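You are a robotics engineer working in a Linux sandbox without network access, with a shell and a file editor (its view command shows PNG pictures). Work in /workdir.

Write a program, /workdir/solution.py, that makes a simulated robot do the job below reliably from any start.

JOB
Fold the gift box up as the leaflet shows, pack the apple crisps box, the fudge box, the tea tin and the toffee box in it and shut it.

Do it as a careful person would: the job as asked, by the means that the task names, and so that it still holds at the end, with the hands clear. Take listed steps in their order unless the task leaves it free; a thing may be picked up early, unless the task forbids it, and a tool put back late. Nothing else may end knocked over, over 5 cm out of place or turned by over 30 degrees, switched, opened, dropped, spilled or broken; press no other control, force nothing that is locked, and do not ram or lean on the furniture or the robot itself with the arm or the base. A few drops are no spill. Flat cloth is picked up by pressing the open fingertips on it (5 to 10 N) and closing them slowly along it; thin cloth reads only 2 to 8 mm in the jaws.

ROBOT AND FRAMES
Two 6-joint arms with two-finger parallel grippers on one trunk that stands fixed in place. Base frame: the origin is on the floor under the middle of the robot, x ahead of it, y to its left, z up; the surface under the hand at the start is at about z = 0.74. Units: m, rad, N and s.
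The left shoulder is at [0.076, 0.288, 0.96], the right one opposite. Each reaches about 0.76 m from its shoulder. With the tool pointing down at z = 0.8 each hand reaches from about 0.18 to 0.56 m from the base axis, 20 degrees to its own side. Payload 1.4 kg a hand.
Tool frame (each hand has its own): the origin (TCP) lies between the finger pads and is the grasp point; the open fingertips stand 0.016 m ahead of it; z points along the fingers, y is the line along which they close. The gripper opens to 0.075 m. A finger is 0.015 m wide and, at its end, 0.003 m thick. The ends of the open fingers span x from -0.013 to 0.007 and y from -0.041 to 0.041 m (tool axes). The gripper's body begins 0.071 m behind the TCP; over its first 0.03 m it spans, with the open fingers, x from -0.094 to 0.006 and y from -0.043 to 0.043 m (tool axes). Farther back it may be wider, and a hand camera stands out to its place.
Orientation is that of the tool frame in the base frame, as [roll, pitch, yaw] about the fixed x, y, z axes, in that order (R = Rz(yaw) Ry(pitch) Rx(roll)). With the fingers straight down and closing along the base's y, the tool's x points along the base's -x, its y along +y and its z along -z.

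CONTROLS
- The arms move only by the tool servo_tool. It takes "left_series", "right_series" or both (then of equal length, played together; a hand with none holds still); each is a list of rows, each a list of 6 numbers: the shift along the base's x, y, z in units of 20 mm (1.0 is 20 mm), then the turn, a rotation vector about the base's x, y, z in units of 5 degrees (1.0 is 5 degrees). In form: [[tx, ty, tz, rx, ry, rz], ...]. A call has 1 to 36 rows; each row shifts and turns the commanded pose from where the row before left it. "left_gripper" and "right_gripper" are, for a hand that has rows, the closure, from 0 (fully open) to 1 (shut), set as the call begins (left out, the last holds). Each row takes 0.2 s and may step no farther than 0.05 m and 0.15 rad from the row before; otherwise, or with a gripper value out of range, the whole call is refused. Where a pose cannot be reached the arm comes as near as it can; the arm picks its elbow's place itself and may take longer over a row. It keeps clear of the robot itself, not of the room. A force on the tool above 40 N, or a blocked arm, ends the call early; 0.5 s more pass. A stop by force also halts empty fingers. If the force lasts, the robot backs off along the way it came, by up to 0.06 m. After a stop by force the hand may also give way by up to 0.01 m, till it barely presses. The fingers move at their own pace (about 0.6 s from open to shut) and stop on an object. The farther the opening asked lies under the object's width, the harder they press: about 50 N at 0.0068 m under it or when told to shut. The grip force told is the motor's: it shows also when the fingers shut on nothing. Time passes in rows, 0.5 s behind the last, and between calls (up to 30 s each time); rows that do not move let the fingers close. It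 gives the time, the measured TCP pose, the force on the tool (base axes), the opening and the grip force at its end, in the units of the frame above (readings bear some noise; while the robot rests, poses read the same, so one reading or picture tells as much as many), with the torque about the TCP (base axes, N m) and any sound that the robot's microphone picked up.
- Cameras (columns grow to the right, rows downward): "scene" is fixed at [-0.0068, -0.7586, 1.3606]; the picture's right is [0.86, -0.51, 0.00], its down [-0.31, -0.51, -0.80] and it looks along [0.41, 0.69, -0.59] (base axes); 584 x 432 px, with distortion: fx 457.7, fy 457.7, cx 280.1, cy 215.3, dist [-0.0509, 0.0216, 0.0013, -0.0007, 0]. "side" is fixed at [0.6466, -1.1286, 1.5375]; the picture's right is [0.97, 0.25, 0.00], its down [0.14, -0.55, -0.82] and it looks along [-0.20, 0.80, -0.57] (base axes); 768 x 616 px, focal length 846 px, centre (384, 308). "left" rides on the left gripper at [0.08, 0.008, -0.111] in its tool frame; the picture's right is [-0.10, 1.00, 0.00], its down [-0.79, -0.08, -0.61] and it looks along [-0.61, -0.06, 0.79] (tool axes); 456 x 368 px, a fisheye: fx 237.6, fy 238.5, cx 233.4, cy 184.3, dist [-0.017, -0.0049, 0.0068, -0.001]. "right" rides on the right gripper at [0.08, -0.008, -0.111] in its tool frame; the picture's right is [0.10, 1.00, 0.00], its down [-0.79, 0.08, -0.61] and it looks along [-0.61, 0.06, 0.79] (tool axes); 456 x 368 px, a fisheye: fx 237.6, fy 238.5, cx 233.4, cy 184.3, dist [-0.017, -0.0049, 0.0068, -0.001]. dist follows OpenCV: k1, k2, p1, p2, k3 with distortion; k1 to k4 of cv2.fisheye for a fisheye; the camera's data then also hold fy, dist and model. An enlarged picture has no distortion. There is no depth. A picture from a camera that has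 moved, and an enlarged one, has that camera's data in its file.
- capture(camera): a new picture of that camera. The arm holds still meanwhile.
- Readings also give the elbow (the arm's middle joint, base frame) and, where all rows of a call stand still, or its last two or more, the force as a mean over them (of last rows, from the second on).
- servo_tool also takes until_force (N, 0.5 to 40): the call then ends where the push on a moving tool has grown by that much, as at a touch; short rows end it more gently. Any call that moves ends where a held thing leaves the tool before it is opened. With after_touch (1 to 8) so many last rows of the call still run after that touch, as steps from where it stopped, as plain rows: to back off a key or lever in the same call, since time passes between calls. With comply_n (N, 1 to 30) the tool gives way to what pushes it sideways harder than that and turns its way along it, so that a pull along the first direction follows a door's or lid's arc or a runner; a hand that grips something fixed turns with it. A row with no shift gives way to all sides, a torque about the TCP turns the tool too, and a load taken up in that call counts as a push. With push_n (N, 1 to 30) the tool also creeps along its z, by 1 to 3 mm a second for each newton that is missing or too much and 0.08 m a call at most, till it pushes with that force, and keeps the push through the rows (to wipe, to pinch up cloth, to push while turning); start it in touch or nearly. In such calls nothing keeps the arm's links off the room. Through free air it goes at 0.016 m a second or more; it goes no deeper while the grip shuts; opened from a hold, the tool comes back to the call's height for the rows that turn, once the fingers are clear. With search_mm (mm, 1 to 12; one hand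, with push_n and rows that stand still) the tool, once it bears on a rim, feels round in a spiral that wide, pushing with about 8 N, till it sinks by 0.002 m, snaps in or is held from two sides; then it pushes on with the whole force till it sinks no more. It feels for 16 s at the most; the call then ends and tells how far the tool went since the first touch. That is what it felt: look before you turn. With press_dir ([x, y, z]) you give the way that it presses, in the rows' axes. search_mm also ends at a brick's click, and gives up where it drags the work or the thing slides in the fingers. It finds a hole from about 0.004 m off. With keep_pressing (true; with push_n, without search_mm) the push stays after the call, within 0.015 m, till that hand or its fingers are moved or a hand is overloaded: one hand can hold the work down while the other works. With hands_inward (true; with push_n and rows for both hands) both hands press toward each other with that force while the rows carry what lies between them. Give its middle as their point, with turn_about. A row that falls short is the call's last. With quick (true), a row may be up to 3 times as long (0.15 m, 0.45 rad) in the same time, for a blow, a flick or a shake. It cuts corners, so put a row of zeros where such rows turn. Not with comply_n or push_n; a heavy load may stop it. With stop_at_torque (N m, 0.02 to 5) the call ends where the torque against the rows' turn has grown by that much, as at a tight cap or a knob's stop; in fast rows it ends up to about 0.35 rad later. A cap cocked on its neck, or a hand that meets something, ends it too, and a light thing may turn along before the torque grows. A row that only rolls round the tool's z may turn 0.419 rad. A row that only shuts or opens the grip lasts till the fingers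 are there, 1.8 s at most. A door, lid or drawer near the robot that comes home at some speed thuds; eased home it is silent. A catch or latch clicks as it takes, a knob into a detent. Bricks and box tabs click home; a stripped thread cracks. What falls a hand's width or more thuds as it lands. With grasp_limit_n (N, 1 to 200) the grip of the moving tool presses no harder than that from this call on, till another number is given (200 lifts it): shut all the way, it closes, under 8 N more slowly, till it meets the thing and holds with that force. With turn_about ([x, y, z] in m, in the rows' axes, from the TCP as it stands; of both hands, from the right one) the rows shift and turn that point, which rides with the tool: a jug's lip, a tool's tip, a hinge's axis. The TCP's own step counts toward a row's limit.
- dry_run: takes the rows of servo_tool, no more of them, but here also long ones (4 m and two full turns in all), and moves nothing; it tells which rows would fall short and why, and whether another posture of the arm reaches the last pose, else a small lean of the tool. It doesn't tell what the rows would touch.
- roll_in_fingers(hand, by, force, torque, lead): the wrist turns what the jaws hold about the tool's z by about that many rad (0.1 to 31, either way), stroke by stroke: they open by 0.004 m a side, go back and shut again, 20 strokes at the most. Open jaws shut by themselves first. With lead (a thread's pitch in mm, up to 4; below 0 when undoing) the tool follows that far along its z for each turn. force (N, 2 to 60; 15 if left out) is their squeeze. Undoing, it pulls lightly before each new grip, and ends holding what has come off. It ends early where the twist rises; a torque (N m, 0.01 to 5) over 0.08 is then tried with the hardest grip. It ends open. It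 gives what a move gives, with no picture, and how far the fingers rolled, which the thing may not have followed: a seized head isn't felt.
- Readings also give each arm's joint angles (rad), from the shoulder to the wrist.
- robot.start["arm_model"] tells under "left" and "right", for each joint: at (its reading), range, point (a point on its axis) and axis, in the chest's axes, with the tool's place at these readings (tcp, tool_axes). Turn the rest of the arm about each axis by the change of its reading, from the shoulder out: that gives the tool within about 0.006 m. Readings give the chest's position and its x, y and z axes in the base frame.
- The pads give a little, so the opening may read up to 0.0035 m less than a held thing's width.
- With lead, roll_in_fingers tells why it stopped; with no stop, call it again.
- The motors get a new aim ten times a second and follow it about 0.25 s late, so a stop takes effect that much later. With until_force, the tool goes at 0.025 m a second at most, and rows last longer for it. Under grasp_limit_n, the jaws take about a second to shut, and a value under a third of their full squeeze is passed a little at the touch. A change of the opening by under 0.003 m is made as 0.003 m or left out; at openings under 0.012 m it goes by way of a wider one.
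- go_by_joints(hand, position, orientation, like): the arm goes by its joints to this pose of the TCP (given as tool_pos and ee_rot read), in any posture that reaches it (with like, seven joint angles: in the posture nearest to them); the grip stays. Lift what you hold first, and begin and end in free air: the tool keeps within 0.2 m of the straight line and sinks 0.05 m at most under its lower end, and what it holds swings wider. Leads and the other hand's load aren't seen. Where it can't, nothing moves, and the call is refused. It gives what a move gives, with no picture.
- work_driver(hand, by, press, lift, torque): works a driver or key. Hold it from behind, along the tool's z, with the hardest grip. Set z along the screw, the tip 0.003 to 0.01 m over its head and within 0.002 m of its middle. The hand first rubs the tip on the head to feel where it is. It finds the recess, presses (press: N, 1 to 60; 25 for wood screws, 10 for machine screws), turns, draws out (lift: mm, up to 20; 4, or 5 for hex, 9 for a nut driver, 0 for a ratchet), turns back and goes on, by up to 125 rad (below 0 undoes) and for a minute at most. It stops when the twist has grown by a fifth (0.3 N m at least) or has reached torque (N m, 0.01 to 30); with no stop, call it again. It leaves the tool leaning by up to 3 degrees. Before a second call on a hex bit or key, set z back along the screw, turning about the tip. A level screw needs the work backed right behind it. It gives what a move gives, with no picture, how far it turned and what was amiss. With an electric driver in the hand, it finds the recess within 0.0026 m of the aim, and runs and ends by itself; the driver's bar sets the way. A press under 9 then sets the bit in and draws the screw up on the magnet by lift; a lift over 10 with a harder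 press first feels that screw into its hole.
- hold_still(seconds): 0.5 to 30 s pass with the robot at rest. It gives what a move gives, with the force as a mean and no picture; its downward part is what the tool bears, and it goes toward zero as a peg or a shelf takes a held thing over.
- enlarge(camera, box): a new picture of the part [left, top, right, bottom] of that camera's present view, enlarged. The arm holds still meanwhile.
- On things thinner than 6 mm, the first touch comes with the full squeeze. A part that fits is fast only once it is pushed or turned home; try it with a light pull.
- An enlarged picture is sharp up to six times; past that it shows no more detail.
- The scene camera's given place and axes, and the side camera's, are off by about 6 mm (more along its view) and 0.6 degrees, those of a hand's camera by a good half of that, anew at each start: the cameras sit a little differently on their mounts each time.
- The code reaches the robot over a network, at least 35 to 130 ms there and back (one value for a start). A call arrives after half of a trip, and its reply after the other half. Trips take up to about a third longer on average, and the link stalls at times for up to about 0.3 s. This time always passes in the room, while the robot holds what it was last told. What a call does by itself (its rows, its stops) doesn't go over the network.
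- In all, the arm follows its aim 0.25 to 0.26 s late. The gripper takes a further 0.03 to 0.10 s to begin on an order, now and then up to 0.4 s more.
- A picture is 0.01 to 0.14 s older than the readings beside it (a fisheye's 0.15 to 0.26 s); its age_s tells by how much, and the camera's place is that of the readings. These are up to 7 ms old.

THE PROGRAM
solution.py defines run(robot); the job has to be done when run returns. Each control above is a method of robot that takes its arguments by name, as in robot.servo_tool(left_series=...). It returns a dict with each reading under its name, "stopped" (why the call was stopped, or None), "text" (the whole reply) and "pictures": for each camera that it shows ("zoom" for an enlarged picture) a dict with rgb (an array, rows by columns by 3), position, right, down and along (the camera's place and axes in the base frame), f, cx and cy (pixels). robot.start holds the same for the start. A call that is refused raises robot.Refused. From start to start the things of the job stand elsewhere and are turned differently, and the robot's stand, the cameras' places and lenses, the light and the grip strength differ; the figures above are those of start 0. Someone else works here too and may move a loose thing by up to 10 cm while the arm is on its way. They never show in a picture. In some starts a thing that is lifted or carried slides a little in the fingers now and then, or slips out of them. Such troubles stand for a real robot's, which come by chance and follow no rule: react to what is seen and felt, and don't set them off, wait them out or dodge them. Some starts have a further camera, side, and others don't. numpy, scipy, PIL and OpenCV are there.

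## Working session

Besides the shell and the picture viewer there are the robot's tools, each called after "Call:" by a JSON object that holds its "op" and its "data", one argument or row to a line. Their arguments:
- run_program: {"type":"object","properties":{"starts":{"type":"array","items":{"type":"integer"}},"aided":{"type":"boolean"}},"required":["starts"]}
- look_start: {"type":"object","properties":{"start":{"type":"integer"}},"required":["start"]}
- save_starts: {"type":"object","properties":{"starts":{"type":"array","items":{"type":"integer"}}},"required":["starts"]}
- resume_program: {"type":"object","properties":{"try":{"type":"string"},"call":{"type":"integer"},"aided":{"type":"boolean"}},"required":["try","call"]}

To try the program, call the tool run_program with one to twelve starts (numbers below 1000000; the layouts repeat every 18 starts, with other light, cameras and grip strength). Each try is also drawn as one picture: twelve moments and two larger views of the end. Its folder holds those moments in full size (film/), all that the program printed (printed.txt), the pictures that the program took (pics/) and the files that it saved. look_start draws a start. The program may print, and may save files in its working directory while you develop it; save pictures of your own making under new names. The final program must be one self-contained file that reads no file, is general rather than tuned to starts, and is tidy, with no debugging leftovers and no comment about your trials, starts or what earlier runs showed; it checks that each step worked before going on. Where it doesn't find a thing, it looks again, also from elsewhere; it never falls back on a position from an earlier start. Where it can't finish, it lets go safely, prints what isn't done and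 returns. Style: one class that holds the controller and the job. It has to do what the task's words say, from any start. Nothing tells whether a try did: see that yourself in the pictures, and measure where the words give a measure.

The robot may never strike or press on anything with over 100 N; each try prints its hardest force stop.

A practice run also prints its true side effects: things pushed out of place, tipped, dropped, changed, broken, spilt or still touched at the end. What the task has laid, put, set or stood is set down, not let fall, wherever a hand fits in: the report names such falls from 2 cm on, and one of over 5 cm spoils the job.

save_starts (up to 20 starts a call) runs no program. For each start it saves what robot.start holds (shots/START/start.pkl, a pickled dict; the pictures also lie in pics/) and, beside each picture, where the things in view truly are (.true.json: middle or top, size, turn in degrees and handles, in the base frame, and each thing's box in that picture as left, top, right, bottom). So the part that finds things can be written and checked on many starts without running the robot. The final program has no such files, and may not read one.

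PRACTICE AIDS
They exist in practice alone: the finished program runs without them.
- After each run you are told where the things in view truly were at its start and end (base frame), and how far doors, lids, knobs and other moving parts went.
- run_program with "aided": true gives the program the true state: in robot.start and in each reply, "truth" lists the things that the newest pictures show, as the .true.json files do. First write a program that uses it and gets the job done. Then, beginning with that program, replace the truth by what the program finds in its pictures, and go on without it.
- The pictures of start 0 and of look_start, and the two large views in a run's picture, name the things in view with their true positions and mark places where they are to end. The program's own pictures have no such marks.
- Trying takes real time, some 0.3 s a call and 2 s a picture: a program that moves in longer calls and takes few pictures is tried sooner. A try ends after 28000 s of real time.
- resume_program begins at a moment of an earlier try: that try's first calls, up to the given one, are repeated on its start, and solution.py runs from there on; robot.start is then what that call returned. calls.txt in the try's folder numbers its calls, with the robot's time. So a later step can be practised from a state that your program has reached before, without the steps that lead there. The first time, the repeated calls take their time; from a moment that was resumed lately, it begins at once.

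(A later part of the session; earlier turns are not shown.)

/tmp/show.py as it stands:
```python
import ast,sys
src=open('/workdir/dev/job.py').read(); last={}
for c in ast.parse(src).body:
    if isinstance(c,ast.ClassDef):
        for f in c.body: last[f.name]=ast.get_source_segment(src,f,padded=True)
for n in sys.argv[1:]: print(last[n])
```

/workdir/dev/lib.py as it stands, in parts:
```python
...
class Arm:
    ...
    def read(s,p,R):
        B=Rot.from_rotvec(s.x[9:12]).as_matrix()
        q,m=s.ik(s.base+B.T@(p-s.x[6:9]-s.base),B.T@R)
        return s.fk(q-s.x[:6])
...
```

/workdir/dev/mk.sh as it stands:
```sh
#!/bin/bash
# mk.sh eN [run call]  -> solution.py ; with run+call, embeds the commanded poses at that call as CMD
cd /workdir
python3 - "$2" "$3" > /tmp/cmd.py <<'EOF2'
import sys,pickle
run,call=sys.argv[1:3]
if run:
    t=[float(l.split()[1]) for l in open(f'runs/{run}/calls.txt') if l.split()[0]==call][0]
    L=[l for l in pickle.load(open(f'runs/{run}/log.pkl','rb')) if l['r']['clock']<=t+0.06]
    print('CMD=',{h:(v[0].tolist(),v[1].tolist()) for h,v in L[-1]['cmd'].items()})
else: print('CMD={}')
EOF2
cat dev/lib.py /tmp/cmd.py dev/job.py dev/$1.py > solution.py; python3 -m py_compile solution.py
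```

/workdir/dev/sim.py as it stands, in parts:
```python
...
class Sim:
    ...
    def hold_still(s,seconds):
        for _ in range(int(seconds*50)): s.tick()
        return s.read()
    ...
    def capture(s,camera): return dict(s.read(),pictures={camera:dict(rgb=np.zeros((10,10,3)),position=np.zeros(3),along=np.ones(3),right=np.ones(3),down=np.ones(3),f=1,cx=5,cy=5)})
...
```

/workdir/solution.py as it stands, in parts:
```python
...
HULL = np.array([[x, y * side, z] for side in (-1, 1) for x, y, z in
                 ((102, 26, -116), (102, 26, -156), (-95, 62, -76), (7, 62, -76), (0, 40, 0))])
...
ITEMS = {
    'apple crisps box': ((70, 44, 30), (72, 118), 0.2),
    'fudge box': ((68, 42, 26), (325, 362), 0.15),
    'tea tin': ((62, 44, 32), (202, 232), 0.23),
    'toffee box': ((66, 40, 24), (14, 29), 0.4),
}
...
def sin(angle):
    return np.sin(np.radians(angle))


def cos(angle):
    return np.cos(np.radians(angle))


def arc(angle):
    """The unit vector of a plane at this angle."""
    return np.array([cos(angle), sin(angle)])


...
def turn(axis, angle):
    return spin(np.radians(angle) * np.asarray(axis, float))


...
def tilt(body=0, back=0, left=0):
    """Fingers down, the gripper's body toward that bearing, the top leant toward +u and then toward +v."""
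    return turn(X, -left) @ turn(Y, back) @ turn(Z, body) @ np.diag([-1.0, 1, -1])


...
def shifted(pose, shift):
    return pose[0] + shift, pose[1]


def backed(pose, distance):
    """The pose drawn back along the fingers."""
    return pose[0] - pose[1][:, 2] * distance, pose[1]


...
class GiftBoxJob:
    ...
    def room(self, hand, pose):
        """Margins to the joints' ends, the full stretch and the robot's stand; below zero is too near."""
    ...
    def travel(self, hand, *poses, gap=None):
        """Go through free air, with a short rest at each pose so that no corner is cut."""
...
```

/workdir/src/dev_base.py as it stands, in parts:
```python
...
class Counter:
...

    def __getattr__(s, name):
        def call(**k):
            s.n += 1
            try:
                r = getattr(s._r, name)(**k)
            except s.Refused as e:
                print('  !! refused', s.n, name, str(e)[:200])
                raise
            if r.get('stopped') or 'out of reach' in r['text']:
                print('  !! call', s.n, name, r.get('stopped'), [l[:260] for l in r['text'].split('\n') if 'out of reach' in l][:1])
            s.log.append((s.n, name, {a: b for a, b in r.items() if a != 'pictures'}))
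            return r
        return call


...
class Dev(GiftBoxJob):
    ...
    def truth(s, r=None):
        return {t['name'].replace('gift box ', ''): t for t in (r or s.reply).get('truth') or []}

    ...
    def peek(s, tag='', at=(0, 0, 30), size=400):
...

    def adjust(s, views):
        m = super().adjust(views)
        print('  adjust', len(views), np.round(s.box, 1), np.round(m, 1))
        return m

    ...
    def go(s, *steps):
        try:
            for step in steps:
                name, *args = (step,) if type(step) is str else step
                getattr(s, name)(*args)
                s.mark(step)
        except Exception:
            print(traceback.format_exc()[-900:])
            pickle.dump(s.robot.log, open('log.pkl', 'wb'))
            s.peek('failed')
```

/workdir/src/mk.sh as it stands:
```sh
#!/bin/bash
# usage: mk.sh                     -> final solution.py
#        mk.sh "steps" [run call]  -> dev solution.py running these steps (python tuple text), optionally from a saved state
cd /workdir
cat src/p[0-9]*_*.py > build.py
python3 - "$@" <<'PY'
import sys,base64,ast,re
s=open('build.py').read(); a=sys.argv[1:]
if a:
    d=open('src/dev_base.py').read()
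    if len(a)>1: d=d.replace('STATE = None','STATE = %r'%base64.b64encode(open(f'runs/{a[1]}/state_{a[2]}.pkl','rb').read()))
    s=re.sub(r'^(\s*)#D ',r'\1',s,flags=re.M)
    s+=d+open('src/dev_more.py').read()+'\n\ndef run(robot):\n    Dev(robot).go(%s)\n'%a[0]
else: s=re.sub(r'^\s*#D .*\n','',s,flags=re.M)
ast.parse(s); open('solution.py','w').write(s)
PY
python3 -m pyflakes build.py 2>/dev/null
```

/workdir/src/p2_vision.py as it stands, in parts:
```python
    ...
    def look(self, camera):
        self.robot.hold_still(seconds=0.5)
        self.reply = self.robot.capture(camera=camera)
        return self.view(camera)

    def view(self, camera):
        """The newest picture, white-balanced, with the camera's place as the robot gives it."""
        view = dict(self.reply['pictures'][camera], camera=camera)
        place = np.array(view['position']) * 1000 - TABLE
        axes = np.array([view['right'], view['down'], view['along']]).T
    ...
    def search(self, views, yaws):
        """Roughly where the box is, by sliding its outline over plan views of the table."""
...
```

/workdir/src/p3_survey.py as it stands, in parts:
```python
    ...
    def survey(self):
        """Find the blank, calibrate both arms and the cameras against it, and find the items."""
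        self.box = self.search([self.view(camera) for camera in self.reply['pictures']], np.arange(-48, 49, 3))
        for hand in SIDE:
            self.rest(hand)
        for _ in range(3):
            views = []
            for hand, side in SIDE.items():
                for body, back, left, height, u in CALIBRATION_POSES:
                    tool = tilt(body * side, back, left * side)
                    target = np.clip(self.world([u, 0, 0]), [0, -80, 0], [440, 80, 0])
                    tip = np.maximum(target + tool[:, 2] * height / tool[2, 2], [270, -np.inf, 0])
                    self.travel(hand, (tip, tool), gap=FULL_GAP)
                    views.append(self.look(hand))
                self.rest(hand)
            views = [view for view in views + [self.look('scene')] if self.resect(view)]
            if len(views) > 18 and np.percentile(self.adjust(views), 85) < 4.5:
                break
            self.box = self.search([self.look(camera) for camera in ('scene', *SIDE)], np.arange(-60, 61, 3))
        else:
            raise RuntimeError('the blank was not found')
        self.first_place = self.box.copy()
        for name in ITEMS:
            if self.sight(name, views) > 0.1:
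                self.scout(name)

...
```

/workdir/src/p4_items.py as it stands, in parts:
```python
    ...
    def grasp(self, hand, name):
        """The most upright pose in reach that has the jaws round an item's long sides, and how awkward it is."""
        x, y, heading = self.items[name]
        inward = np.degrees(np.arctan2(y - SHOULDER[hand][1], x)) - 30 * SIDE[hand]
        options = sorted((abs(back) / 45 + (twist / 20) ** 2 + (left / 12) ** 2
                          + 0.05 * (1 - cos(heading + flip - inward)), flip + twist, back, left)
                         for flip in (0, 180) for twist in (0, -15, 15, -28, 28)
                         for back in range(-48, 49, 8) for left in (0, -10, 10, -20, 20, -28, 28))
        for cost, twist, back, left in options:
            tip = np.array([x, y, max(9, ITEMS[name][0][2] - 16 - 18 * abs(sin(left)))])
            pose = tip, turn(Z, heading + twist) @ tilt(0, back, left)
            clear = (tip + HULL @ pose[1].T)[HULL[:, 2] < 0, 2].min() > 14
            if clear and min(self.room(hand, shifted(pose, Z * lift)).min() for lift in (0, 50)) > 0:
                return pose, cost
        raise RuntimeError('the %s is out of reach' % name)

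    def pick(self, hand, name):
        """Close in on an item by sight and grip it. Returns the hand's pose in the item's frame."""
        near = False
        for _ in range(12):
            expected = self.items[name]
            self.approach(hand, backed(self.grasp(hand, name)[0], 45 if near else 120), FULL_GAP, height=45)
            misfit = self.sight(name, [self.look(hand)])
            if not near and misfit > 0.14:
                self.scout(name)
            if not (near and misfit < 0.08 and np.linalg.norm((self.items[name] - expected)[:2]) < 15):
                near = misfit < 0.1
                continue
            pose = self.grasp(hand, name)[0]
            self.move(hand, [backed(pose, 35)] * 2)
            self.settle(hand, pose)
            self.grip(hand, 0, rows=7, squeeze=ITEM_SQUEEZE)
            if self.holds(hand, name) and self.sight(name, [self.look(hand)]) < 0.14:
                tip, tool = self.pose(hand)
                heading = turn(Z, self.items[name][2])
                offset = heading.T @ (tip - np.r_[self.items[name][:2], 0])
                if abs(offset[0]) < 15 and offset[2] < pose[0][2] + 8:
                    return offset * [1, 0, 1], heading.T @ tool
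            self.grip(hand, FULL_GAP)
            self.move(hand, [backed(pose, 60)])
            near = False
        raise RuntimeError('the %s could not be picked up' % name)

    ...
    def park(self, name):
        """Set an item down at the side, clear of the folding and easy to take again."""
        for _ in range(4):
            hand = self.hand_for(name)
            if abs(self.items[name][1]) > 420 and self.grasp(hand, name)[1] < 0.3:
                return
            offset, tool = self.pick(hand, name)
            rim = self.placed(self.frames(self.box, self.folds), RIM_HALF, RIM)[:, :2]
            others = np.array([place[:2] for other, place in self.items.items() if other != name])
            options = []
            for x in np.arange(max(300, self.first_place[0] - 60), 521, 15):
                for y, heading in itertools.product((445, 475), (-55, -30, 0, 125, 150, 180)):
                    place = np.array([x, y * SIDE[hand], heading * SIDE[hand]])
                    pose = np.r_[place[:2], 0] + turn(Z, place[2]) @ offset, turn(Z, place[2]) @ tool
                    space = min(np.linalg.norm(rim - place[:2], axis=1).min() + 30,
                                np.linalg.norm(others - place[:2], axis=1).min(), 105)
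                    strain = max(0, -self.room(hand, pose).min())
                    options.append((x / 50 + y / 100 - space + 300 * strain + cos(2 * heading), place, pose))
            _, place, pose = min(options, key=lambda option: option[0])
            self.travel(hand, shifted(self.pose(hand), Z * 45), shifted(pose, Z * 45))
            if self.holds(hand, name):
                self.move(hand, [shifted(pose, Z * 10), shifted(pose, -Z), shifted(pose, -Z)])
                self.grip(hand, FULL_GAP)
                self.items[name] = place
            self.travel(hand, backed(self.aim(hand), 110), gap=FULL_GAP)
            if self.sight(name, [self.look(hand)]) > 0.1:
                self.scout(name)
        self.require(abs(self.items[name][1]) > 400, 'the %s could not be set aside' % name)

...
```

Call:
{"op": "run_program", "data": {
  "starts": [3,16,10],
  "aided": true
}}

```text
start 3: the program crashed; ended at 12 s after 8 calls; force stops 0; side effects: none; picture: runs/087_start3/film.png
truly, at the start (base frame, m): gift box middle [0.404, -0.202, 0.741], turned -60.0 degrees; apple crisps box middle [0.638, 0.273, 0.755], turned -42.0 degrees; gift box inside top [0.408, -0.2, 0.743], turned -60.0 degrees; fudge box middle [0.512, 0.107, 0.753], turned 18.0 degrees; tea tin middle [0.645, -0.379, 0.756], turned 169.0 degrees; toffee box middle [0.626, -0.567, 0.752], turned 85.0 degrees; gift box right front ear middle [0.389, -0.358, 0.741], turned to -0.0 degrees (shut 90.0, open 0.0); gift box front wall middle [0.324, -0.249, 0.741], turned to 0.0 degrees (shut 90.0, open 0.0); gift box right wall top middle [0.49, -0.349, 0.741], turned to 0.0 degrees (shut 90.0, open 0.0); gift box right inner wall middle [0.507, -0.378, 0.741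], turned to 0.0 degrees (shut 90.0, open 0.0); gift box right outer wall middle [0.472, -0.319, 0.741], turned to 0.0 degrees (shut 90.0, open 0.0)
truly, at the end (base frame, m): gift box middle [0.404, -0.202, 0.741], turned -60.0 degrees; apple crisps box middle [0.638, 0.273, 0.755], turned -42.0 degrees; gift box inside top [0.408, -0.2, 0.743], turned -60.0 degrees; fudge box middle [0.512, 0.107, 0.753], turned 18.0 degrees; tea tin middle [0.645, -0.379, 0.756], turned 169.0 degrees; toffee box middle [0.626, -0.567, 0.752], turned 85.0 degrees; gift box left back ear middle [0.419, -0.046, 0.741], turned to 0.0 degrees (shut 90.0, open 0.0); gift box left wall top middle [0.318, -0.056, 0.741], turned to 0.0 degrees (shut 90.0, open 0.0); gift box left inner wall middle [0.301, -0.026, 0.741], turned to 0.0 degrees (shut 90.0, open 0.0); gift box left outer wall middle [0.336, -0.086, 0.741], turned to 0.0 degrees (shut 90.0, open 0.0); gift box left lid wing middle [0.506, -0.009, 0.741], turned to 0.0 degrees (shut 90.0, open 0.0); gift box back wall middle [0.485, -0.155, 0.741], turned to -0.0 degrees (shut 90.0, open 0.0); gift box left front ear middle [0.261, -0.138, 0.741], turned to -0.0 degrees (shut 90.0, open 0.0); gift box right front ear middle [0.389, -0.358, 0.741], turned to -0.0 degrees (shut 90.0, open 0.0); gift box lid middle [0.563, -0.109, 0.741], turned to -0.0 degrees (shut 90.0, open 0.0); gift box front wall middle [0.324, -0.249, 0.741], turned to 0.0 degrees (shut 90.0, open 0.0)
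truly, parts that move: gift box right front ear turns from 90 (shut) to 0 (open) degrees: -0 at the start, -0 to -0 on the way, -0 at the end; gift box front wall turns from 90 (shut) to 0 (open) degrees: 0 at the start, 0 to 0 on the way, 0 at the end; gift box right wall top turns from 90 (shut) to 0 (open) degrees: 0 at the start, 0 to 0 on the way, 0 at the end; gift box right inner wall turns from 90 (shut) to 0 (open) degrees: 0 at the start, 0 to 0 on the way, 0 at the end; gift box right outer wall turns from 90 (shut) to 0 (open) degrees: 0 at the start, 0 to 0 on the way, 0 at the end; gift box left inner wall turns from 90 (shut) to 0 (open) degrees: 0 at the start, 0 to 0 on the way, 0 at the end; gift box left front ear turns from 90 (shut) to 0 (open) degrees: -0 at the start, -0 to -0 on the way, -0 at the end; gift box right back ear turns from 90 (shut) to 0 (open) degrees: 0 at the start, 0 to 0 on the way, 0 at the end
Traceback (most recent call last):
  File "solution.py", line 900, in go
    getattr(s, name)(*args)
    ~~~~~~~~~~~~~~~~^^^^^^^
  File "solution.py", line 660, in survey
    views.append(self.look(hand))
                 ~~~~~~~~~^^^^^^
  File "solution.py", line 403, in look
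    return self.view(camera)
           ~~~~~~~~~^^^^^^^^
  File "solution.py", line 411, in view
    tip, tool = view['reading'] = self.reading(camera)
                                  ~~~~~~~~~~~~^^^^^^^^
  File "solution.py", line 277, in reading
    tool = Rotation.from_euler('xyz', self.reply[hand + '_ee_rot']).as_matrix()
                                      ~~~~~~~~~~^^^^^^^^^^^^^^^^^^
KeyError: 'left_ee_rot'

Traceback (most recent call last):
  File "solution.py", line 900, in go
    getattr(s, name)(*args)
    ~~~~~~~~~~~~~~~~^^^^^^^
  File "solution.py", line 660, in survey
    views.append(self.look(hand))
                 ~~~~~~~~~^^^^^^
  File "solution.py", line 403, in look
    return self.view(camera)
           ~~~~~~~~~^^^^^^^^
  File "solution.py", line 411, in view
    tip, tool = view['reading'] = self.reading(camera)
                                  ~~~~~~~~~~~~^^^^^^^^
  File "solution.py", line 277, in reading
    tool = Rotation.from_euler('xyz', self.reply[hand + '_ee_rot']).as_matrix()
                                      ~~~~~~~~~~^^^^^^^^^^^^^^^^^^
KeyError: 'left_ee_rot'

During handling of the above exception, another exception occurred:

Traceback (most recent call last):
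  File "solution.py", line 910, in run
    Dev(robot).go('survey','clear_table')
    ~~~~~~~~~~~~~^^^^^^^^^^^^^^^^^^^^^^^^
  File "solution.py", line 905, in go
    s.peek('failed')
    ~~~~~~^^^^^^^^^^
  File "solution.py", line 860, in peek
    'gaps %.1f %.1f' % (s.gap('left'), s.gap('right')))
                        ~~~~~^^^^^^^^
  File "solution.py", line 292, in gap
    return self.reply[hand + '_opening'] * 1000
           ~~~~~~~~~~^^^^^^^^^^^^^^^^^^^
KeyError: 'left_opening'

start 16: the program crashed; ended at 13 s after 8 calls; force stops 0; side effects: none; picture: runs/087_start16/film.png
truly, at the start (base frame, m): gift box middle [0.248, 0.049, 0.741], turned -69.0 degrees; apple crisps box middle [0.44, 0.392, 0.755], turned 29.0 degrees; gift box inside top [0.252, 0.051, 0.743], turned -69.0 degrees; fudge box middle [0.281, 0.407, 0.753], turned 106.0 degrees; tea tin middle [0.544, -0.263, 0.756], turned 13.0 degrees; toffee box middle [0.259, -0.307, 0.752], turned -44.0 degrees; gift box left lid wing middle [0.379, 0.224, 0.741], turned to 0.0 degrees (shut 90.0, open 0.0); gift box left back ear middle [0.287, 0.201, 0.741], turned to 0.0 degrees (shut 90.0, open 0.0); gift box lid middle [0.42, 0.116, 0.741], turned to -0.0 degrees (shut 90.0, open 0.0); gift box back wall middle [0.335, 0.083, 0.741], turned to -0.0 degrees (shut 90.0, open 0.0); gift box left outer wall middle [0.199, 0.175, 0.741], turned to 0.0 degrees (shut 90.0, open 0.0); gift box left wall top middle [0.186, 0.207, 0.741], turned to 0.0 degrees (shut 90.0, open 0.0); gift box tuck flap middle [0.502, 0.148, 0.741], turned to -0.0 degrees (shut 90.0, open 0.0); gift box left inner wall middle [0.174, 0.239, 0.741], turned to 0.0 degrees (shut 90.0, open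 0.0); gift box right lid wing middle [0.463, 0.009, 0.741], turned to 0.0 degrees (shut 90.0, open 0.0); gift box left front ear middle [0.116, 0.135, 0.741], turned to -0.0 degrees (shut 90.0, open 0.0)
truly, at the end (base frame, m): gift box middle [0.248, 0.049, 0.741], turned -69.0 degrees; apple crisps box middle [0.44, 0.392, 0.755], turned 29.0 degrees; gift box inside top [0.252, 0.051, 0.743], turned -69.0 degrees; fudge box middle [0.281, 0.407, 0.753], turned 106.0 degrees; tea tin middle [0.544, -0.263, 0.756], turned 13.0 degrees; toffee box middle [0.259, -0.307, 0.752], turned -44.0 degrees; gift box left back ear middle [0.287, 0.201, 0.741], turned to 0.0 degrees (shut 90.0, open 0.0); gift box back wall middle [0.335, 0.083, 0.741], turned to -0.0 degrees (shut 90.0, open 0.0); gift box left outer wall middle [0.199, 0.175, 0.741], turned to 0.0 degrees (shut 90.0, open 0.0); gift box left wall top middle [0.186, 0.207, 0.741], turned to 0.0 degrees (shut 90.0, open 0.0); gift box left lid wing middle [0.379, 0.224, 0.741], turned to 0.0 degrees (shut 90.0, open 0.0); gift box left inner wall middle [0.174, 0.239, 0.741], turned to 0.0 degrees (shut 90.0, open 0.0); gift box lid middle [0.42, 0.116, 0.741], turned to -0.0 degrees (shut 90.0, open 0.0); gift box left front ear middle [0.116, 0.135, 0.741], turned to -0.0 degrees (shut 90.0, open 0.0); gift box front wall middle [0.162, 0.015, 0.741], turned to 0.0 degrees (shut 90.0, open 0.0); gift box right back ear middle [0.38, -0.036, 0.741], turned to 0.0 degrees (shut 90.0, open 0.0)
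truly, parts that move: gift box left lid wing turns from 90 (shut) to 0 (open) degrees: 0 at the start, 0 to 0 on the way, 0 at the end; gift box left back ear turns from 90 (shut) to 0 (open) degrees: 0 at the start, 0 to 0 on the way, 0 at the end; gift box lid turns from 90 (shut) to 0 (open) degrees: -0 at the start, -0 to -0 on the way, -0 at the end; gift box back wall turns from 90 (shut) to 0 (open) degrees: -0 at the start, -0 to -0 on the way, -0 at the end; gift box left outer wall turns from 90 (shut) to 0 (open) degrees: 0 at the start, 0 to 0 on the way, 0 at the end; gift box left wall top turns from 90 (shut) to 0 (open) degrees: 0 at the start, 0 to 0 on the way, 0 at the end; gift box tuck flap turns from 90 (shut) to 0 (open) degrees: -0 at the start, -0 to -0 on the way, -0 at the end; gift box left inner wall turns from 90 (shut) to 0 (open) degrees: 0 at the start, 0 to 0 on the way, 0 at the end
Traceback (most recent call last):
  File "solution.py", line 900, in go
    getattr(s, name)(*args)
    ~~~~~~~~~~~~~~~~^^^^^^^
  File "solution.py", line 660, in survey
    views.append(self.look(hand))
                 ~~~~~~~~~^^^^^^
  File "solution.py", line 403, in look
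    return self.view(camera)
           ~~~~~~~~~^^^^^^^^
  File "solution.py", line 411, in view
    tip, tool = view['reading'] = self.reading(camera)
                                  ~~~~~~~~~~~~^^^^^^^^
  File "solution.py", line 277, in reading
    tool = Rotation.from_euler('xyz', self.reply[hand + '_ee_rot']).as_matrix()
                                      ~~~~~~~~~~^^^^^^^^^^^^^^^^^^
KeyError: 'left_ee_rot'

Traceback (most recent call last):
  File "solution.py", line 900, in go
    getattr(s, name)(*args)
    ~~~~~~~~~~~~~~~~^^^^^^^
  File "solution.py", line 660, in survey
    views.append(self.look(hand))
                 ~~~~~~~~~^^^^^^
  File "solution.py", line 403, in look
    return self.view(camera)
           ~~~~~~~~~^^^^^^^^
  File "solution.py", line 411, in view
    tip, tool = view['reading'] = self.reading(camera)
                                  ~~~~~~~~~~~~^^^^^^^^
  File "solution.py", line 277, in reading
    tool = Rotation.from_euler('xyz', self.reply[hand + '_ee_rot']).as_matrix()
                                      ~~~~~~~~~~^^^^^^^^^^^^^^^^^^
KeyError: 'left_ee_rot'

During handling of the above exception, another exception occurred:

Traceback (most recent call last):
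  File "solution.py", line 910, in run
    Dev(robot).go('survey','clear_table')
    ~~~~~~~~~~~~~^^^^^^^^^^^^^^^^^^^^^^^^
  File "solution.py", line 905, in go
    s.peek('failed')
    ~~~~~~^^^^^^^^^^
  File "solution.py", line 860, in peek
    'gaps %.1f %.1f' % (s.gap('left'), s.gap('right')))
                        ~~~~~^^^^^^^^
  File "solution.py", line 292, in gap
    return self.reply[hand + '_opening'] * 1000
           ~~~~~~~~~~^^^^^^^^^^^^^^^^^^^
KeyError: 'left_opening'

start 10: the program crashed; ended at 13 s after 8 calls; force stops 0; side effects: none; picture: runs/087_start10/film.png
truly, at the start (base frame, m): gift box middle [0.45, -0.113, 0.741], turned -89.0 degrees; apple crisps box middle [0.632, 0.336, 0.755], turned 84.0 degrees; gift box inside top [0.454, -0.113, 0.743], turned -89.0 degrees; fudge box middle [0.504, 0.205, 0.753], turned -9.0 degrees; tea tin middle [0.453, -0.414, 0.756], turned 147.0 degrees; toffee box middle [0.737, -0.493, 0.752], turned -46.0 degrees; gift box right inner wall middle [0.453, -0.317, 0.741], turned to 0.0 degrees (shut 90.0, open 0.0); gift box right wall top middle [0.452, -0.283, 0.741], turned to 0.0 degrees (shut 90.0, open 0.0); gift box right front ear middle [0.36, -0.242, 0.741], turned to -0.0 degrees (shut 90.0, open 0.0); gift box right outer wall middle [0.452, -0.248, 0.741], turned to 0.0 degrees (shut 90.0, open 0.0); gift box left inner wall middle [0.447, 0.091, 0.741], turned to 0.0 degrees (shut 90.0, open 0.0)
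truly, at the end (base frame, m): gift box middle [0.45, -0.113, 0.741], turned -89.0 degrees; apple crisps box middle [0.632, 0.336, 0.755], turned 84.0 degrees; gift box inside top [0.454, -0.113, 0.743], turned -89.0 degrees; fudge box middle [0.504, 0.205, 0.753], turned -9.0 degrees; tea tin middle [0.453, -0.414, 0.756], turned 147.0 degrees; toffee box middle [0.737, -0.493, 0.752], turned -46.0 degrees; gift box left front ear middle [0.356, 0.013, 0.741], turned to -0.0 degrees (shut 90.0, open 0.0); gift box left outer wall middle [0.448, 0.022, 0.741], turned to 0.0 degrees (shut 90.0, open 0.0); gift box left wall top middle [0.448, 0.057, 0.741], turned to 0.0 degrees (shut 90.0, open 0.0); gift box front wall middle [0.357, -0.114, 0.741], turned to 0.0 degrees (shut 90.0, open 0.0); gift box left inner wall middle [0.447, 0.091, 0.741], turned to 0.0 degrees (shut 90.0, open 0.0); gift box left back ear middle [0.54, 0.015, 0.741], turned to 0.0 degrees (shut 90.0, open 0.0); gift box back wall middle [0.543, -0.112, 0.741], turned to -0.0 degrees (shut 90.0, open 0.0); gift box right front ear middle [0.36, -0.242, 0.741], turned to -0.0 degrees (shut 90.0, open 0.0); gift box right inner wall middle [0.453, -0.317, 0.741], turned to 0.0 degrees (shut 90.0, open 0.0); gift box right wall top middle [0.452, -0.283, 0.741], turned to 0.0 degrees (shut 90.0, open 0.0)
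truly, parts that move: gift box right inner wall turns from 90 (shut) to 0 (open) degrees: 0 at the start, 0 to 0 on the way, 0 at the end; gift box right wall top turns from 90 (shut) to 0 (open) degrees: 0 at the start, 0 to 0 on the way, 0 at the end; gift box right front ear turns from 90 (shut) to 0 (open) degrees: -0 at the start, -0 to -0 on the way, -0 at the end; gift box right outer wall turns from 90 (shut) to 0 (open) degrees: 0 at the start, 0 to 0 on the way, 0 at the end; gift box left inner wall turns from 90 (shut) to 0 (open) degrees: 0 at the start, 0 to 0 on the way, 0 at the end; gift box left wall top turns from 90 (shut) to 0 (open) degrees: 0 at the start, 0 to 0 on the way, 0 at the end; gift box left front ear turns from 90 (shut) to 0 (open) degrees: -0 at the start, -0 to -0 on the way, -0 at the end; gift box left outer wall turns from 90 (shut) to 0 (open) degrees: 0 at the start, 0 to 0 on the way, 0 at the end
Traceback (most recent call last):
  File "solution.py", line 900, in go
    getattr(s, name)(*args)
    ~~~~~~~~~~~~~~~~^^^^^^^
  File "solution.py", line 660, in survey
    views.append(self.look(hand))
                 ~~~~~~~~~^^^^^^
  File "solution.py", line 403, in look
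    return self.view(camera)
           ~~~~~~~~~^^^^^^^^
  File "solution.py", line 411, in view
    tip, tool = view['reading'] = self.reading(camera)
                                  ~~~~~~~~~~~~^^^^^^^^
  File "solution.py", line 277, in reading
    tool = Rotation.from_euler('xyz', self.reply[hand + '_ee_rot']).as_matrix()
                                      ~~~~~~~~~~^^^^^^^^^^^^^^^^^^
KeyError: 'left_ee_rot'

Traceback (most recent call last):
  File "solution.py", line 900, in go
    getattr(s, name)(*args)
    ~~~~~~~~~~~~~~~~^^^^^^^
  File "solution.py", line 660, in survey
    views.append(self.look(hand))
                 ~~~~~~~~~^^^^^^
  File "solution.py", line 403, in look
    return self.view(camera)
           ~~~~~~~~~^^^^^^^^
  File "solution.py", line 411, in view
    tip, tool = view['reading'] = self.reading(camera)
                                  ~~~~~~~~~~~~^^^^^^^^
  File "solution.py", line 277, in reading
    tool = Rotation.from_euler('xyz', self.reply[hand + '_ee_rot']).as_matrix()
                                      ~~~~~~~~~~^^^^^^^^^^^^^^^^^^
KeyError: 'left_ee_rot'

During handling of the above exception, another exception occurred:

Traceback (most recent call last):
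  File "solution.py", line 910, in run
    Dev(robot).go('survey','clear_table')
    ~~~~~~~~~~~~~^^^^^^^^^^^^^^^^^^^^^^^^
  File "solution.py", line 905, in go
    s.peek('failed')
    ~~~~~~^^^^^^^^^^
  File "solution.py", line 860, in peek
    'gaps %.1f %.1f' % (s.gap('left'), s.gap('right')))
                        ~~~~~^^^^^^^^
  File "solution.py", line 292, in gap
    return self.reply[hand + '_opening'] * 1000
           ~~~~~~~~~~^^^^^^^^^^^^^^^^^^^
KeyError: 'left_opening'
```

```bash
cd /workdir && python3 - <<'EOF'
p='src/p2_vision.py'; s=open(p).read()
s=s.replace('''        self.robot.hold_still(seconds=0.5)
        self.reply = self.robot.capture(camera=camera)
        return self.view(camera)

    def view(self, camera):
        """The newest picture, white-balanced, with the camera's place as the robot gives it."""
        view = dict(self.reply['pictures'][camera], camera=camera)
''','''        self.reply = self.robot.hold_still(seconds=0.5)
        return self.view(camera, self.robot.capture(camera=camera)['pictures'][camera])

    def view(self, camera, picture):
        """A picture just taken, white-balanced, with the camera's place as the robot gives it."""
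        view = dict(picture, camera=camera)
''')
open(p,'w').write(s)
p='src/p3_survey.py'; s=open(p).read()
s=s.replace('''        self.box = self.search([self.view(camera) for camera in self.reply['pictures']], np.arange(-48, 49, 3))
''','''        views = [self.view(*shot) for shot in self.robot.start['pictures'].items()]
        self.box = self.search(views, np.arange(-48, 49, 3))
''')
open(p,'w').write(s)
p='src/dev_base.py'; s=open(p).read()
s=s.replace("            s.log.append(","            if 'truth' in r: s.truth = r['truth'] or s.truth\n            s.log.append(").replace("    def __getattr__","    truth = []\n\n    def __getattr__")
s=s.replace("for t in (r or s.reply).get('truth') or []}","for t in s.robot.truth}")
s=s.replace("print(traceback.format_exc()[-900:])","print(traceback.format_exc()[-500:])")
s=s.replace('''    def adjust(s, views):''','''    def survey(s):
        super().survey()
        s.gauge = None
        s.peek('surveyed')

    def adjust(s, views):''')
open(p,'w').write(s)
EOF
src/mk.sh "'survey','clear_table'"
```

```text
(no output)
```

Call:
{"op": "run_program", "data": {
  "starts": [10],
  "aided": true
}}

```text
start 10: the program ran to its end; ended at 259 s after 143 calls; force stops 0; side effects: none; picture: runs/088_start10/film.png
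truly, at the start (base frame, m): gift box middle [0.45, -0.113, 0.741], turned -89.0 degrees; apple crisps box middle [0.632, 0.336, 0.755], turned 84.0 degrees; gift box inside top [0.454, -0.113, 0.743], turned -89.0 degrees; fudge box middle [0.504, 0.205, 0.753], turned -9.0 degrees; tea tin middle [0.453, -0.414, 0.756], turned 147.0 degrees; toffee box middle [0.737, -0.493, 0.752], turned -46.0 degrees; gift box right inner wall middle [0.453, -0.317, 0.741], turned to 0.0 degrees (shut 90.0, open 0.0); gift box right wall top middle [0.452, -0.283, 0.741], turned to 0.0 degrees (shut 90.0, open 0.0); gift box right front ear middle [0.36, -0.242, 0.741], turned to -0.0 degrees (shut 90.0, open 0.0); gift box right outer wall middle [0.452, -0.248, 0.741], turned to 0.0 degrees (shut 90.0, open 0.0); gift box left inner wall middle [0.447, 0.091, 0.741], turned to 0.0 degrees (shut 90.0, open 0.0)
truly, at the end (base frame, m): gift box middle [0.45, -0.113, 0.741], turned -89.0 degrees; apple crisps box middle [0.393, 0.438, 0.755], turned -54.0 degrees; gift box inside top [0.454, -0.113, 0.743], turned -89.0 degrees; fudge box middle [0.496, 0.466, 0.753], turned 126.0 degrees; tea tin middle [0.392, -0.445, 0.756], turned -126.0 degrees; toffee box middle [0.737, -0.493, 0.752], turned -46.0 degrees; gift box right inner wall middle [0.453, -0.317, 0.741], turned to 0.0 degrees (shut 90.0, open 0.0); gift box right lid wing middle [0.637, -0.226, 0.741], turned to 0.0 degrees (shut 90.0, open 0.0); gift box right back ear middle [0.543, -0.239, 0.741], turned to 0.0 degrees (shut 90.0, open 0.0); gift box right wall top middle [0.452, -0.283, 0.741], turned to 0.0 degrees (shut 90.0, open 0.0); gift box right outer wall middle [0.452, -0.248, 0.741], turned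 to 0.0 degrees (shut 90.0, open 0.0); gift box lid middle [0.634, -0.111, 0.741], turned to -0.0 degrees (shut 90.0, open 0.0); gift box left inner wall middle [0.447, 0.091, 0.741], turned to 0.0 degrees (shut 90.0, open 0.0); gift box right front ear middle [0.36, -0.242, 0.741], turned to -0.0 degrees (shut 90.0, open 0.0); leaflet middle [0.86, -0.156, 0.873], turned -87.0 degrees; gift box tuck flap middle [0.722, -0.11, 0.741], turned to -0.0 degrees (shut 90.0, open 0.0)
truly, parts that move: gift box right inner wall turns from 90 (shut) to 0 (open) degrees: 0 at the start, 0 to 0 on the way, 0 at the end; gift box right wall top turns from 90 (shut) to 0 (open) degrees: 0 at the start, 0 to 0 on the way, 0 at the end; gift box right front ear turns from 90 (shut) to 0 (open) degrees: -0 at the start, -0 to -0 on the way, -0 at the end; gift box right outer wall turns from 90 (shut) to 0 (open) degrees: 0 at the start, 0 to 0 on the way, 0 at the end; gift box left inner wall turns from 90 (shut) to 0 (open) degrees: 0 at the start, 0 to 0 on the way, 0 at the end; gift box left wall top turns from 90 (shut) to 0 (open) degrees: 0 at the start, 0 to 0 on the way, 0 at the end; gift box left front ear turns from 90 (shut) to 0 (open) degrees: -0 at the start, -0 to -0 on the way, -0 at the end; gift box left outer wall turns from 90 (shut) to 0 (open) degrees: 0 at the start, 0 to 0 on the way, 0 at the end
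2 1.9 2.8
 1.6 1.8 1.6 1.8 2.1 1.7 0.5]
  [80] sight apple crisps box misfit 0.031 [631. 340.  84.] true [0.632, 0.336, 0.755] 84.0 0 gaps 75.0 75.0
  [80] sight fudge box misfit 0.020 [503. 210.  -7.] true [0.504, 0.205, 0.753] -9.0 0 gaps 75.0 75.0
  [80] sight tea tin misfit 0.035 [ 449. -409.  145.] true [0.453, -0.414, 0.756] 147.0 0 gaps 75.0 75.0
  [80] sight toffee box misfit 0.026 [ 731. -489.  135.] true [0.737, -0.493, 0.752] -46.0 0 gaps 75.0 75.0
  [81] surveyed:  | true-est [0. 0. 0.] tilt 0 gaps 75.0 75.0
== survey  call 81  t=128
  [84] sight apple crisps box misfit 0.019 [632. 341.  82.] true [0.632, 0.336, 0.755] 84.0 0 gaps 75.0 75.0
  [87] sight apple crisps box misfit 0.014 [631. 341.  83.] true [0.632, 0.336, 0.755] 84.0 0 gaps 75.0 75.0
  [93] sight apple crisps box misfit 0.029 [632. 341.  66.] true [0.633, 0.335, 0.755] 68.0 0 gaps 45.3 75.0
  [100] sight apple crisps box misfit 0.019 [388. 446. 126.] true [0.393, 0.438, 0.755] -54.0 0 gaps 75.0 75.0
  [103] sight fudge box misfit 0.017 [502. 211. 170.] true [0.504, 0.205, 0.753] -9.0 0 gaps 75.0 75.0
  [106] sight fudge box misfit 0.013 [501. 211. 170.] true [0.504, 0.205, 0.753] -9.0 0 gaps 75.0 75.0
  [112] sight fudge box misfit 0.021 [500. 212. 169.] true [0.504, 0.204, 0.753] -10.0 0 gaps 40.8 75.0
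  [118] sight fudge box misfit 0.017 [494. 474. 126.] true [0.496, 0.466, 0.753] 126.0 0 gaps 75.0 75.0
  [123] sight tea tin misfit 0.036 [ 449. -413.  146.] true [0.453, -0.414, 0.756] 147.0 0 gaps 75.0 75.0
  [126] sight tea tin misfit 0.036 [ 448. -412.  147.] true [0.453, -0.414, 0.756] 147.0 0 gaps 75.0 75.0
  [132] sight tea tin misfit 0.038 [ 448. -412.  -32.] true [0.453, -0.414, 0.756] 147.0 0 gaps 75.0 43.8
  [138] sight tea tin misfit 0.032 [ 388. -444.   53.] true [0.392, -0.445, 0.756] -126.0 0 gaps 75.0 74.7
  [142] sight toffee box misfit 0.015 [ 738. -495.  134.] true [0.737, -0.493, 0.752] -46.0 0 gaps 75.0 74.7

    self.park(name)
    ~~~~~~~~~^^^^^^
  File "solution.py", line 762, in park
    offset, tool = self.pick(hand, name)
                   ~~~~~~~~~^^^^^^^^^^^^
  File "solution.py", line 731, in pick
    self.approach(hand, backed(self.grasp(hand, name)[0], 45 if near else 120), FULL_GAP, height=45)
                               ~~~~~~~~~~^^^^^^^^^^^^
  File "solution.py", line 724, in grasp
    raise RuntimeError('the %s is out of reach' % name)
RuntimeError: the toffee box is out of reach

  [143] failed:  | true-est [0. 0. 0.] tilt 0 gaps 75.0 74.7
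```

```bash
cd /workdir && python3 - <<'EOF'
p='src/p4_items.py'; s=open(p).read()
a=s.index("        options = sorted((abs(back)"); b=s.index("        raise RuntimeError('the %s is out of reach'")
s=s[:a]+'''        options = itertools.product((0, 180), (0, -15, 15, -28, 28), range(-56, 57, 8), range(-36, 37, 9), (0, -16, 16))
        costs = {(flip + twist, back, left, along): abs(back) / 45 + (twist / 20) ** 2 + (left / 12) ** 2
                 + abs(along) / 20 + 0.05 * (1 - cos(heading + flip - inward))
                 for flip, twist, back, left, along in options}
        for (twist, back, left, along), cost in sorted(costs.items(), key=lambda option: option[1]):
            tip = np.r_[[x, y] + arc(heading) * along, max(9, ITEMS[name][0][2] - 16 - 18 * abs(sin(left)))]
            pose = tip, turn(Z, heading + twist) @ tilt(0, back, left)
            if (tip + HULL @ pose[1].T)[HULL[:, 2] < 0, 2].min() > 10 and self.room(hand, pose).min() > 0:
                return pose, cost
'''+s[b:]
s=s.replace('''                if abs(offset[0]) < 15 and offset[2] < pose[0][2] + 8:
                    return offset * [1, 0, 1], heading.T @ tool
''','''                if abs(offset[0]) < 22 and offset[2] < pose[0][2] + 8:
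                    self.travel(hand, backed(pose, -45 / pose[1][2, 2]))
                    return offset * [1, 0, 1], heading.T @ tool
''').replace("self.travel(hand, shifted(self.pose(hand), Z * 45), shifted(pose, Z * 45))","self.travel(hand, shifted(pose, Z * 45))")
s=s.replace('"""Close in on an item by sight and grip it. Returns','"""Close in on an item by sight, grip it and lift it. Returns')
open(p,'w').write(s)
EOF
for n in 19 20 21 22 23 24 25 26; do echo "--e$n"; cat dev/e$n.py; echo; done | cut -c1-420; for r in 024 025 026 029 031 032 033; do tail -n 12 runs/${r}_*/solution.py | md5sum | cut -c1-4; done >/dev/null
```

```text
--e19
def run(robot,cal=CAL0):
    s=Job(robot,cal); s.resume(.389,-.097,6.4); h='right'; s.tell('pinch',h); r=s.tip(h)[2]
    R0=lambda w:tilt(90,0,-(w-90)*0.3)
    s.turn_wall(h,[-61.5,-42],[-1,0,0],R0,r,90,132,lambda w:0.4+(w-90)*0.004); s.look('over'); s.tell('over',h)
    s.turn_wall(h,[-61.5,-42],[-1,0,0],R0,r,132,80,lambda w:(w-66)*0.008); s.grip(h,0.5,n=2); s.via(h,[s.pose([-80,-42,90],tilt(90,-8))],step=0.02); s.look('free'); s.reframe()
    H=([15,45,4],tilt(0,back=-5,side=16)); s.hold('left',*H,F=(0,0,-20)); s.front_ear('right'); s.away('right'); s.unhold('left',*H); s.away('left'); s.reframe()
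    H=([15,-45,4],tilt(0,back=-5,side=-18)); s.hold('right',*H,F=(0,0,-20)); s.front_ear('left'); s.away('left'); s.unhold('right',*H); s.reframe(); s.look('ears')
    for top,span in((42,73),(45,70)): s.pry(h,[0,-233.5],[0,-1,0],0,top,15,span=span)
    s.dump()

--e20
def run(robot,cal=CAL0):
    s=Job(robot,cal); s.resume(.387,-.083,9); h='right'; g=-1; back=-10
    H=([-5,40,4],tilt(0,back=back,side=16)); s.away(h); s.hold('left',*H,F=(0,0,-20))
    s.fold(h,[-5,171*g],[0,g,0],62.5,145,tilt(0,back=back,side=9*g),0.6)
    s.crease(h,[-12,103*g],[0,g,0],69,85,tilt(0,back=-18,side=15*g),r=45,gap=25,k=1.7,jaw=75); s.away(h); s.unhold('left',*H); s.reframe(); s.look('side'); s.dump()
    s.hold_wall('left',23,15,92,20); s.reframe(); s.dump()
    s.roll_side(h); s.dump()

--e21
def run(robot,cal=CAL0):
    s=Job(robot,cal); s.resume(.387,-.083,8.3); h='right'
    s.hold_wall('left',23,14,92,-8,-54,35); s.reframe(); s.tell('held','left'); s.dump()
    s.roll_side(h); s.dump()

--e22
def run(robot,cal=CAL0):
    s=Job(robot,cal); s.resume(.389,-.097,6.4); s.tell('B','right'); s.tell('A','left')
    H=([22,22,4],tilt(-60,12,28)); print(s.dry({'left':s.sweep('left',s.cmd['left'],s.pose(H[0]+90*UP,H[1]))[-30:]+s.line(s.pose(H[0]+90*UP,H[1]),s.pose(*H))})[:400])
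    s.hold('left',*H,F=(-3,0,-22)); s.tell('A','left'); s.reframe(); s.dump(); s.overfold('right',-42); s.dump()

--e23
def run(robot,cal=CAL0):
    s=Job(robot,cal); s.resume(.393,-.097,8)
    s.front_ear('right',158); s.away('right'); s.unhold('left',[22,22,4],tilt(-60,12,28)); s.away('left'); s.reframe(); s.dump()
    H=([5,-55,4],tilt(0,back=-8,side=-22)); s.hold('right',*H); s.reframe(); s.front_ear('left',158); s.reframe(); s.dump()
    s.hold_wall('left',29,14,92,8); s.tell('held','left'); s.unhold('right',*H); s.away('right'); s.look('held'); s.dump()

--e24
def run(robot,cal=CAL0):
    s=Job(robot,cal); s.resume(.389,-.102,15); s.away('left')
    s.unhold('right',[5,-55,4],tilt(0,back=-8,side=-22)); s.drag(.372,-.02,-2); s.away('left'); s.reframe(); s.look('dragged'); s.dump()
    H=([0,-50,4],tilt(0,back=-14,side=-16)); s.hold('right',*H); s.reframe(); s.dump()
    s.hold_wall('left',29,15,92,8,N=30,e=4); s.tell('held','left'); s.unhold('right',*H); s.away('right'); s.look('held'); s.reframe(); s.dump()

--e25
def run(robot,cal=CAL0):
    s=Job(robot,cal); s.resume(.382,-.044,8); H=([0,-50,4],tilt(0,back=-14,side=-16))
    s.stand_wall('left',29,77); s.unhold('right',*H); s.away('right'); s.look('held'); s.reframe(); s.dump()

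--e26
def run(robot,cal=CAL0):
    s=Job(robot,cal); s.resume(.378,-.045,10); s.held={'left':(63,-36)}; s.sync('right')
    s.take_ear('right',63,-12); s.tell('taken','right'); s.leave_ear('left'); s.away('left'); s.sync('left'); s.look('left'); s.swing('right',95,13); s.tell('held','right'); s.look('held'); s.reframe(); s.dump()
    s.lift_side('left'); s.reframe(); s.dump()
    if s.T['left outer wall']['now']>12: s.roll('left')
    s.dump()
```

```bash
cd /workdir && python3 /tmp/show.py raise_back drag stand_wall; for n in 7 17 18; do echo "--e$n"; cat dev/e$n.py; echo; done | cut -c1-520; echo; grep -v "^ *$" runs/013_start0/printed.txt | cut -c1-170 | head -50; sed -n '/def push2/,/def [a-o]/p' dev/lib.py | head -8
```

```text
    def raise_back(s):
        H=([-5,55,4],tilt(-80,side=25)); s.hold('left',*H); s.hold_wall('right',0,0,55,0); s.drop_wall('right',55,25); s.hold_wall('right',22,0,84,10); s.drop_wall('right',84,42); s.unhold('left',*H); s.look('raised'); s.reframe()
    def drag(s,x,y,yaw):
        H={h:(np.array([0,60*g,4]),tilt(0,back=-14,side=10*g)) for h,g in SIDE.items()}
        for h in H: s.above(h,*H[h],grip=1,clear=90)
        s.play({h:s.line(s.cmd[h],s.pose(*H[h]))+[s.pose(*H[h])]+[s.push(h,*H[h],[0,0,-4])]*2 for h in H})
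        a=np.array([*s.o[:2],s.yaw]); b=np.array([x,y,rad(yaw)]); n=int(np.linalg.norm((b-a)*[1,1,.1])/0.008)+2; paths={h:[] for h in H}; last=None
        for t in np.linspace(0,1,n):
            s.frame(*(a+(b-a)*t))
            for h in H:
                w=(b-a)[2]*np.cross(UP,s.Q@H[h][0]/1000)+np.r_[(b-a)[:2],0]; paths[h].append(s.push(h,*H[h],s.Q.T@unit(w)*2-4*UP))
        s.play(paths); s.play({h:[s.pose(*H[h])]*2+s.line(s.pose(*H[h]),s.pose(H[h][0]+90*UP,H[h][1])) for h in H})
    def stand_wall(s,h,a0=33,ear=80,l0=0,l1=-36,N=12,press=15,M=0.26):
        """pinch the back ear lightly so that it pivots in the fingers, bring the back wall upright by it and press it on the base"""
        g=SIDE[h]; r,e=31,40; P=lambda a,d=0:np.array([61.5+r*cos(a)-e*sin(a),(100+d)*g,1.5+r*sin(a)+e*cos(a)]); d0=e*cos(ear)
        R=lambda a:tilt(0,back=np.interp(a,[a0,85],[l0,l1]),side=g*np.interp(a,[a0,92],[4,0])); F=lambda a:M/np.hypot(r,e)*1000*np.array([-sin(a+52),0,cos(a+52)])
        s.above(h,P(a0,d0),R(a0),grip=0.45,clear=45); s.via(h,[s.pose(P(a0,d0),R(a0))]*2+[s.pose(P(a0,d0/2),R(a0))],step=0.015); s.grip(h,1,n=6,grasp_limit_n=N); s.look('pinched')
        for A in(np.arange(a0+3,65,3),np.arange(66,96,3)): s.via(h,[s.push(h,P(a,2),R(a),F(a)*min(1,0.5+(a-a0)/20)) for a in A]); s.tell('up',h); s.look('up')
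        s.via(h,[s.push(h,P(93),R(93),F(93)-3*UP)]*3); s.tell('up',h); s.look('down')
        s.grip(h,1,n=3,grasp_limit_n=200); s.via(h,[s.push(h,P(92),R(92),[0,0,-f]) for f in np.linspace(8,press,4)]); s.tell('held',h); s.look('held')
--e7
def run(robot,cal=CAL0):
    s=Job(robot,cal); s.note(robot.start); s.frame(0.342,-0.112,rad(15.6))
    s.away('right'); s.away('left'); s.back_ears(); s.raise_back(); s.drag(.395,-0.095,0); s.look('dragged'); s.reframe(); s.front(); s.dump()
    return s

--e17
def run(robot,cal=CAL0):
    s=Job(robot,cal); s.resume(.385,-.098,7.8); s.away('right')
    H=([48,3,4],tilt(0,-5,21)); R=tilt(90,back=-10,side=-3); R2=tilt(90,back=-16,side=-5)
    print(s.dry({'left':[s.push('left',*H,[0,0,-30])],'right':[s.push('right',p,Q,F*1.3,at) for p,Q,at,F in[s.fold_way([-61.5,-55],[-1,0,0],62,R2,1.6,w,26) for w in(0,0,46,81,100,120,140,160)]]}))
    s.hold('left',*H,F=(0,0,-30))
    s.fold('right',[-61.5,-55],[-1,0,0],62.5,160,R,1.6,R2); s.dump()

--e18
def run(robot,cal=CAL0):
    s=Job(robot,cal); s.resume(.385,-.098,7.8); h='right'
    s.pry(h,[-123.5,-45],[-1,0,0],90,42,20,span=67); s.reframe()
    P,R,far=s.pry(h,[-123.5,-45],[-1,0,0],90,0,20,span=65)
    for w in(60,50,40,28,16,4):
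        s.play({h:[s.push(h,P,R(-2),[0,0,-8],far(w))]*2},{h:1-(w-8)/75 if w>8 else 1},grasp_limit_n=45); print('open',s.r[h+'_opening'],s.r[h+'_grip_force']); s.look('close',P,0.2)
        if s.r[h+'_opening']*1000>w+3: break
    s.dump()


20.9 up lbe=54 | box [0.342, -0.112, 0.742] 16.0 0
31.2 over lbe=165 | box [0.342, -0.112, 0.742] 16.0 0
34.9 free lbe=77 | box [0.342, -0.112, 0.742] 16.0 0
57.5 up lbe=77 rbe=53 | box [0.342, -0.112, 0.742] 16.0 0
67.6 over lbe=77 rbe=163 | box [0.342, -0.112, 0.742] 16.0 0
71.3 free lbe=77 rbe=86 | box [0.342, -0.112, 0.742] 16.0 0
90.5 pinched lbe=77 rbe=90 | box [0.342, -0.112, 0.741] 16.0 0
95.0 held lbe=77 bw=54 rbe=90 | box [0.342, -0.112, 0.741] 16.0 0
106.8 pinched lbe=77 bw=20 rbe=91 | box [0.341, -0.112, 0.741] 15.0 0
111.5 held lbe=77 bw=81 rbe=91 | box [0.342, -0.112, 0.741] 16.0 0
119.9 raised lbe=77 bw=33 rbe=86 | box [0.342, -0.112, 0.742] 16.0 0
131.1 dragged lbe=77 bw=30 rbe=86 | box [0.383, -0.099, 0.742] 7.0 0
150.7 up lbe=77 bw=30 rbe=86 | box [0.384, -0.099, 0.741] 8.0 0
161.3 over lbe=77 bw=30 rbe=86 | box [0.384, -0.099, 0.741] 8.0 0
165.2 free lbe=77 bw=30 | box [0.384, -0.099, 0.741] 8.0 0
183.5 ear lbe=77 bw=30 rbe=86 | box [0.384, -0.099, 0.741] 8.0 0
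188.8 ear lbe=77 bw=30 rbe=86 | box [0.384, -0.099, 0.741] 8.0 0
tamed left 203.5 17
tamed left 206.7 17
tamed left 212.2 17
TEXT 218.5 ['left hand out of reach, approached as far as the arm can: row 28 (row 28: the arm would meet the other arm; short by 0.003 m and 0.087 rad)']
218.5 ear lbe=77 bw=30 rbe=86 | box [0.384, -0.099, 0.741] 8.0 0
TEXT 219.3 ['left hand out of reach, approached as far as the arm can: row 1 (row 1: the arm would meet the other arm; short by 0.003 m and 0.105 rad)']
222.4 ear lbe=77 bw=30 rbe=86 | box [0.384, -0.099, 0.741] 8.0 0
```

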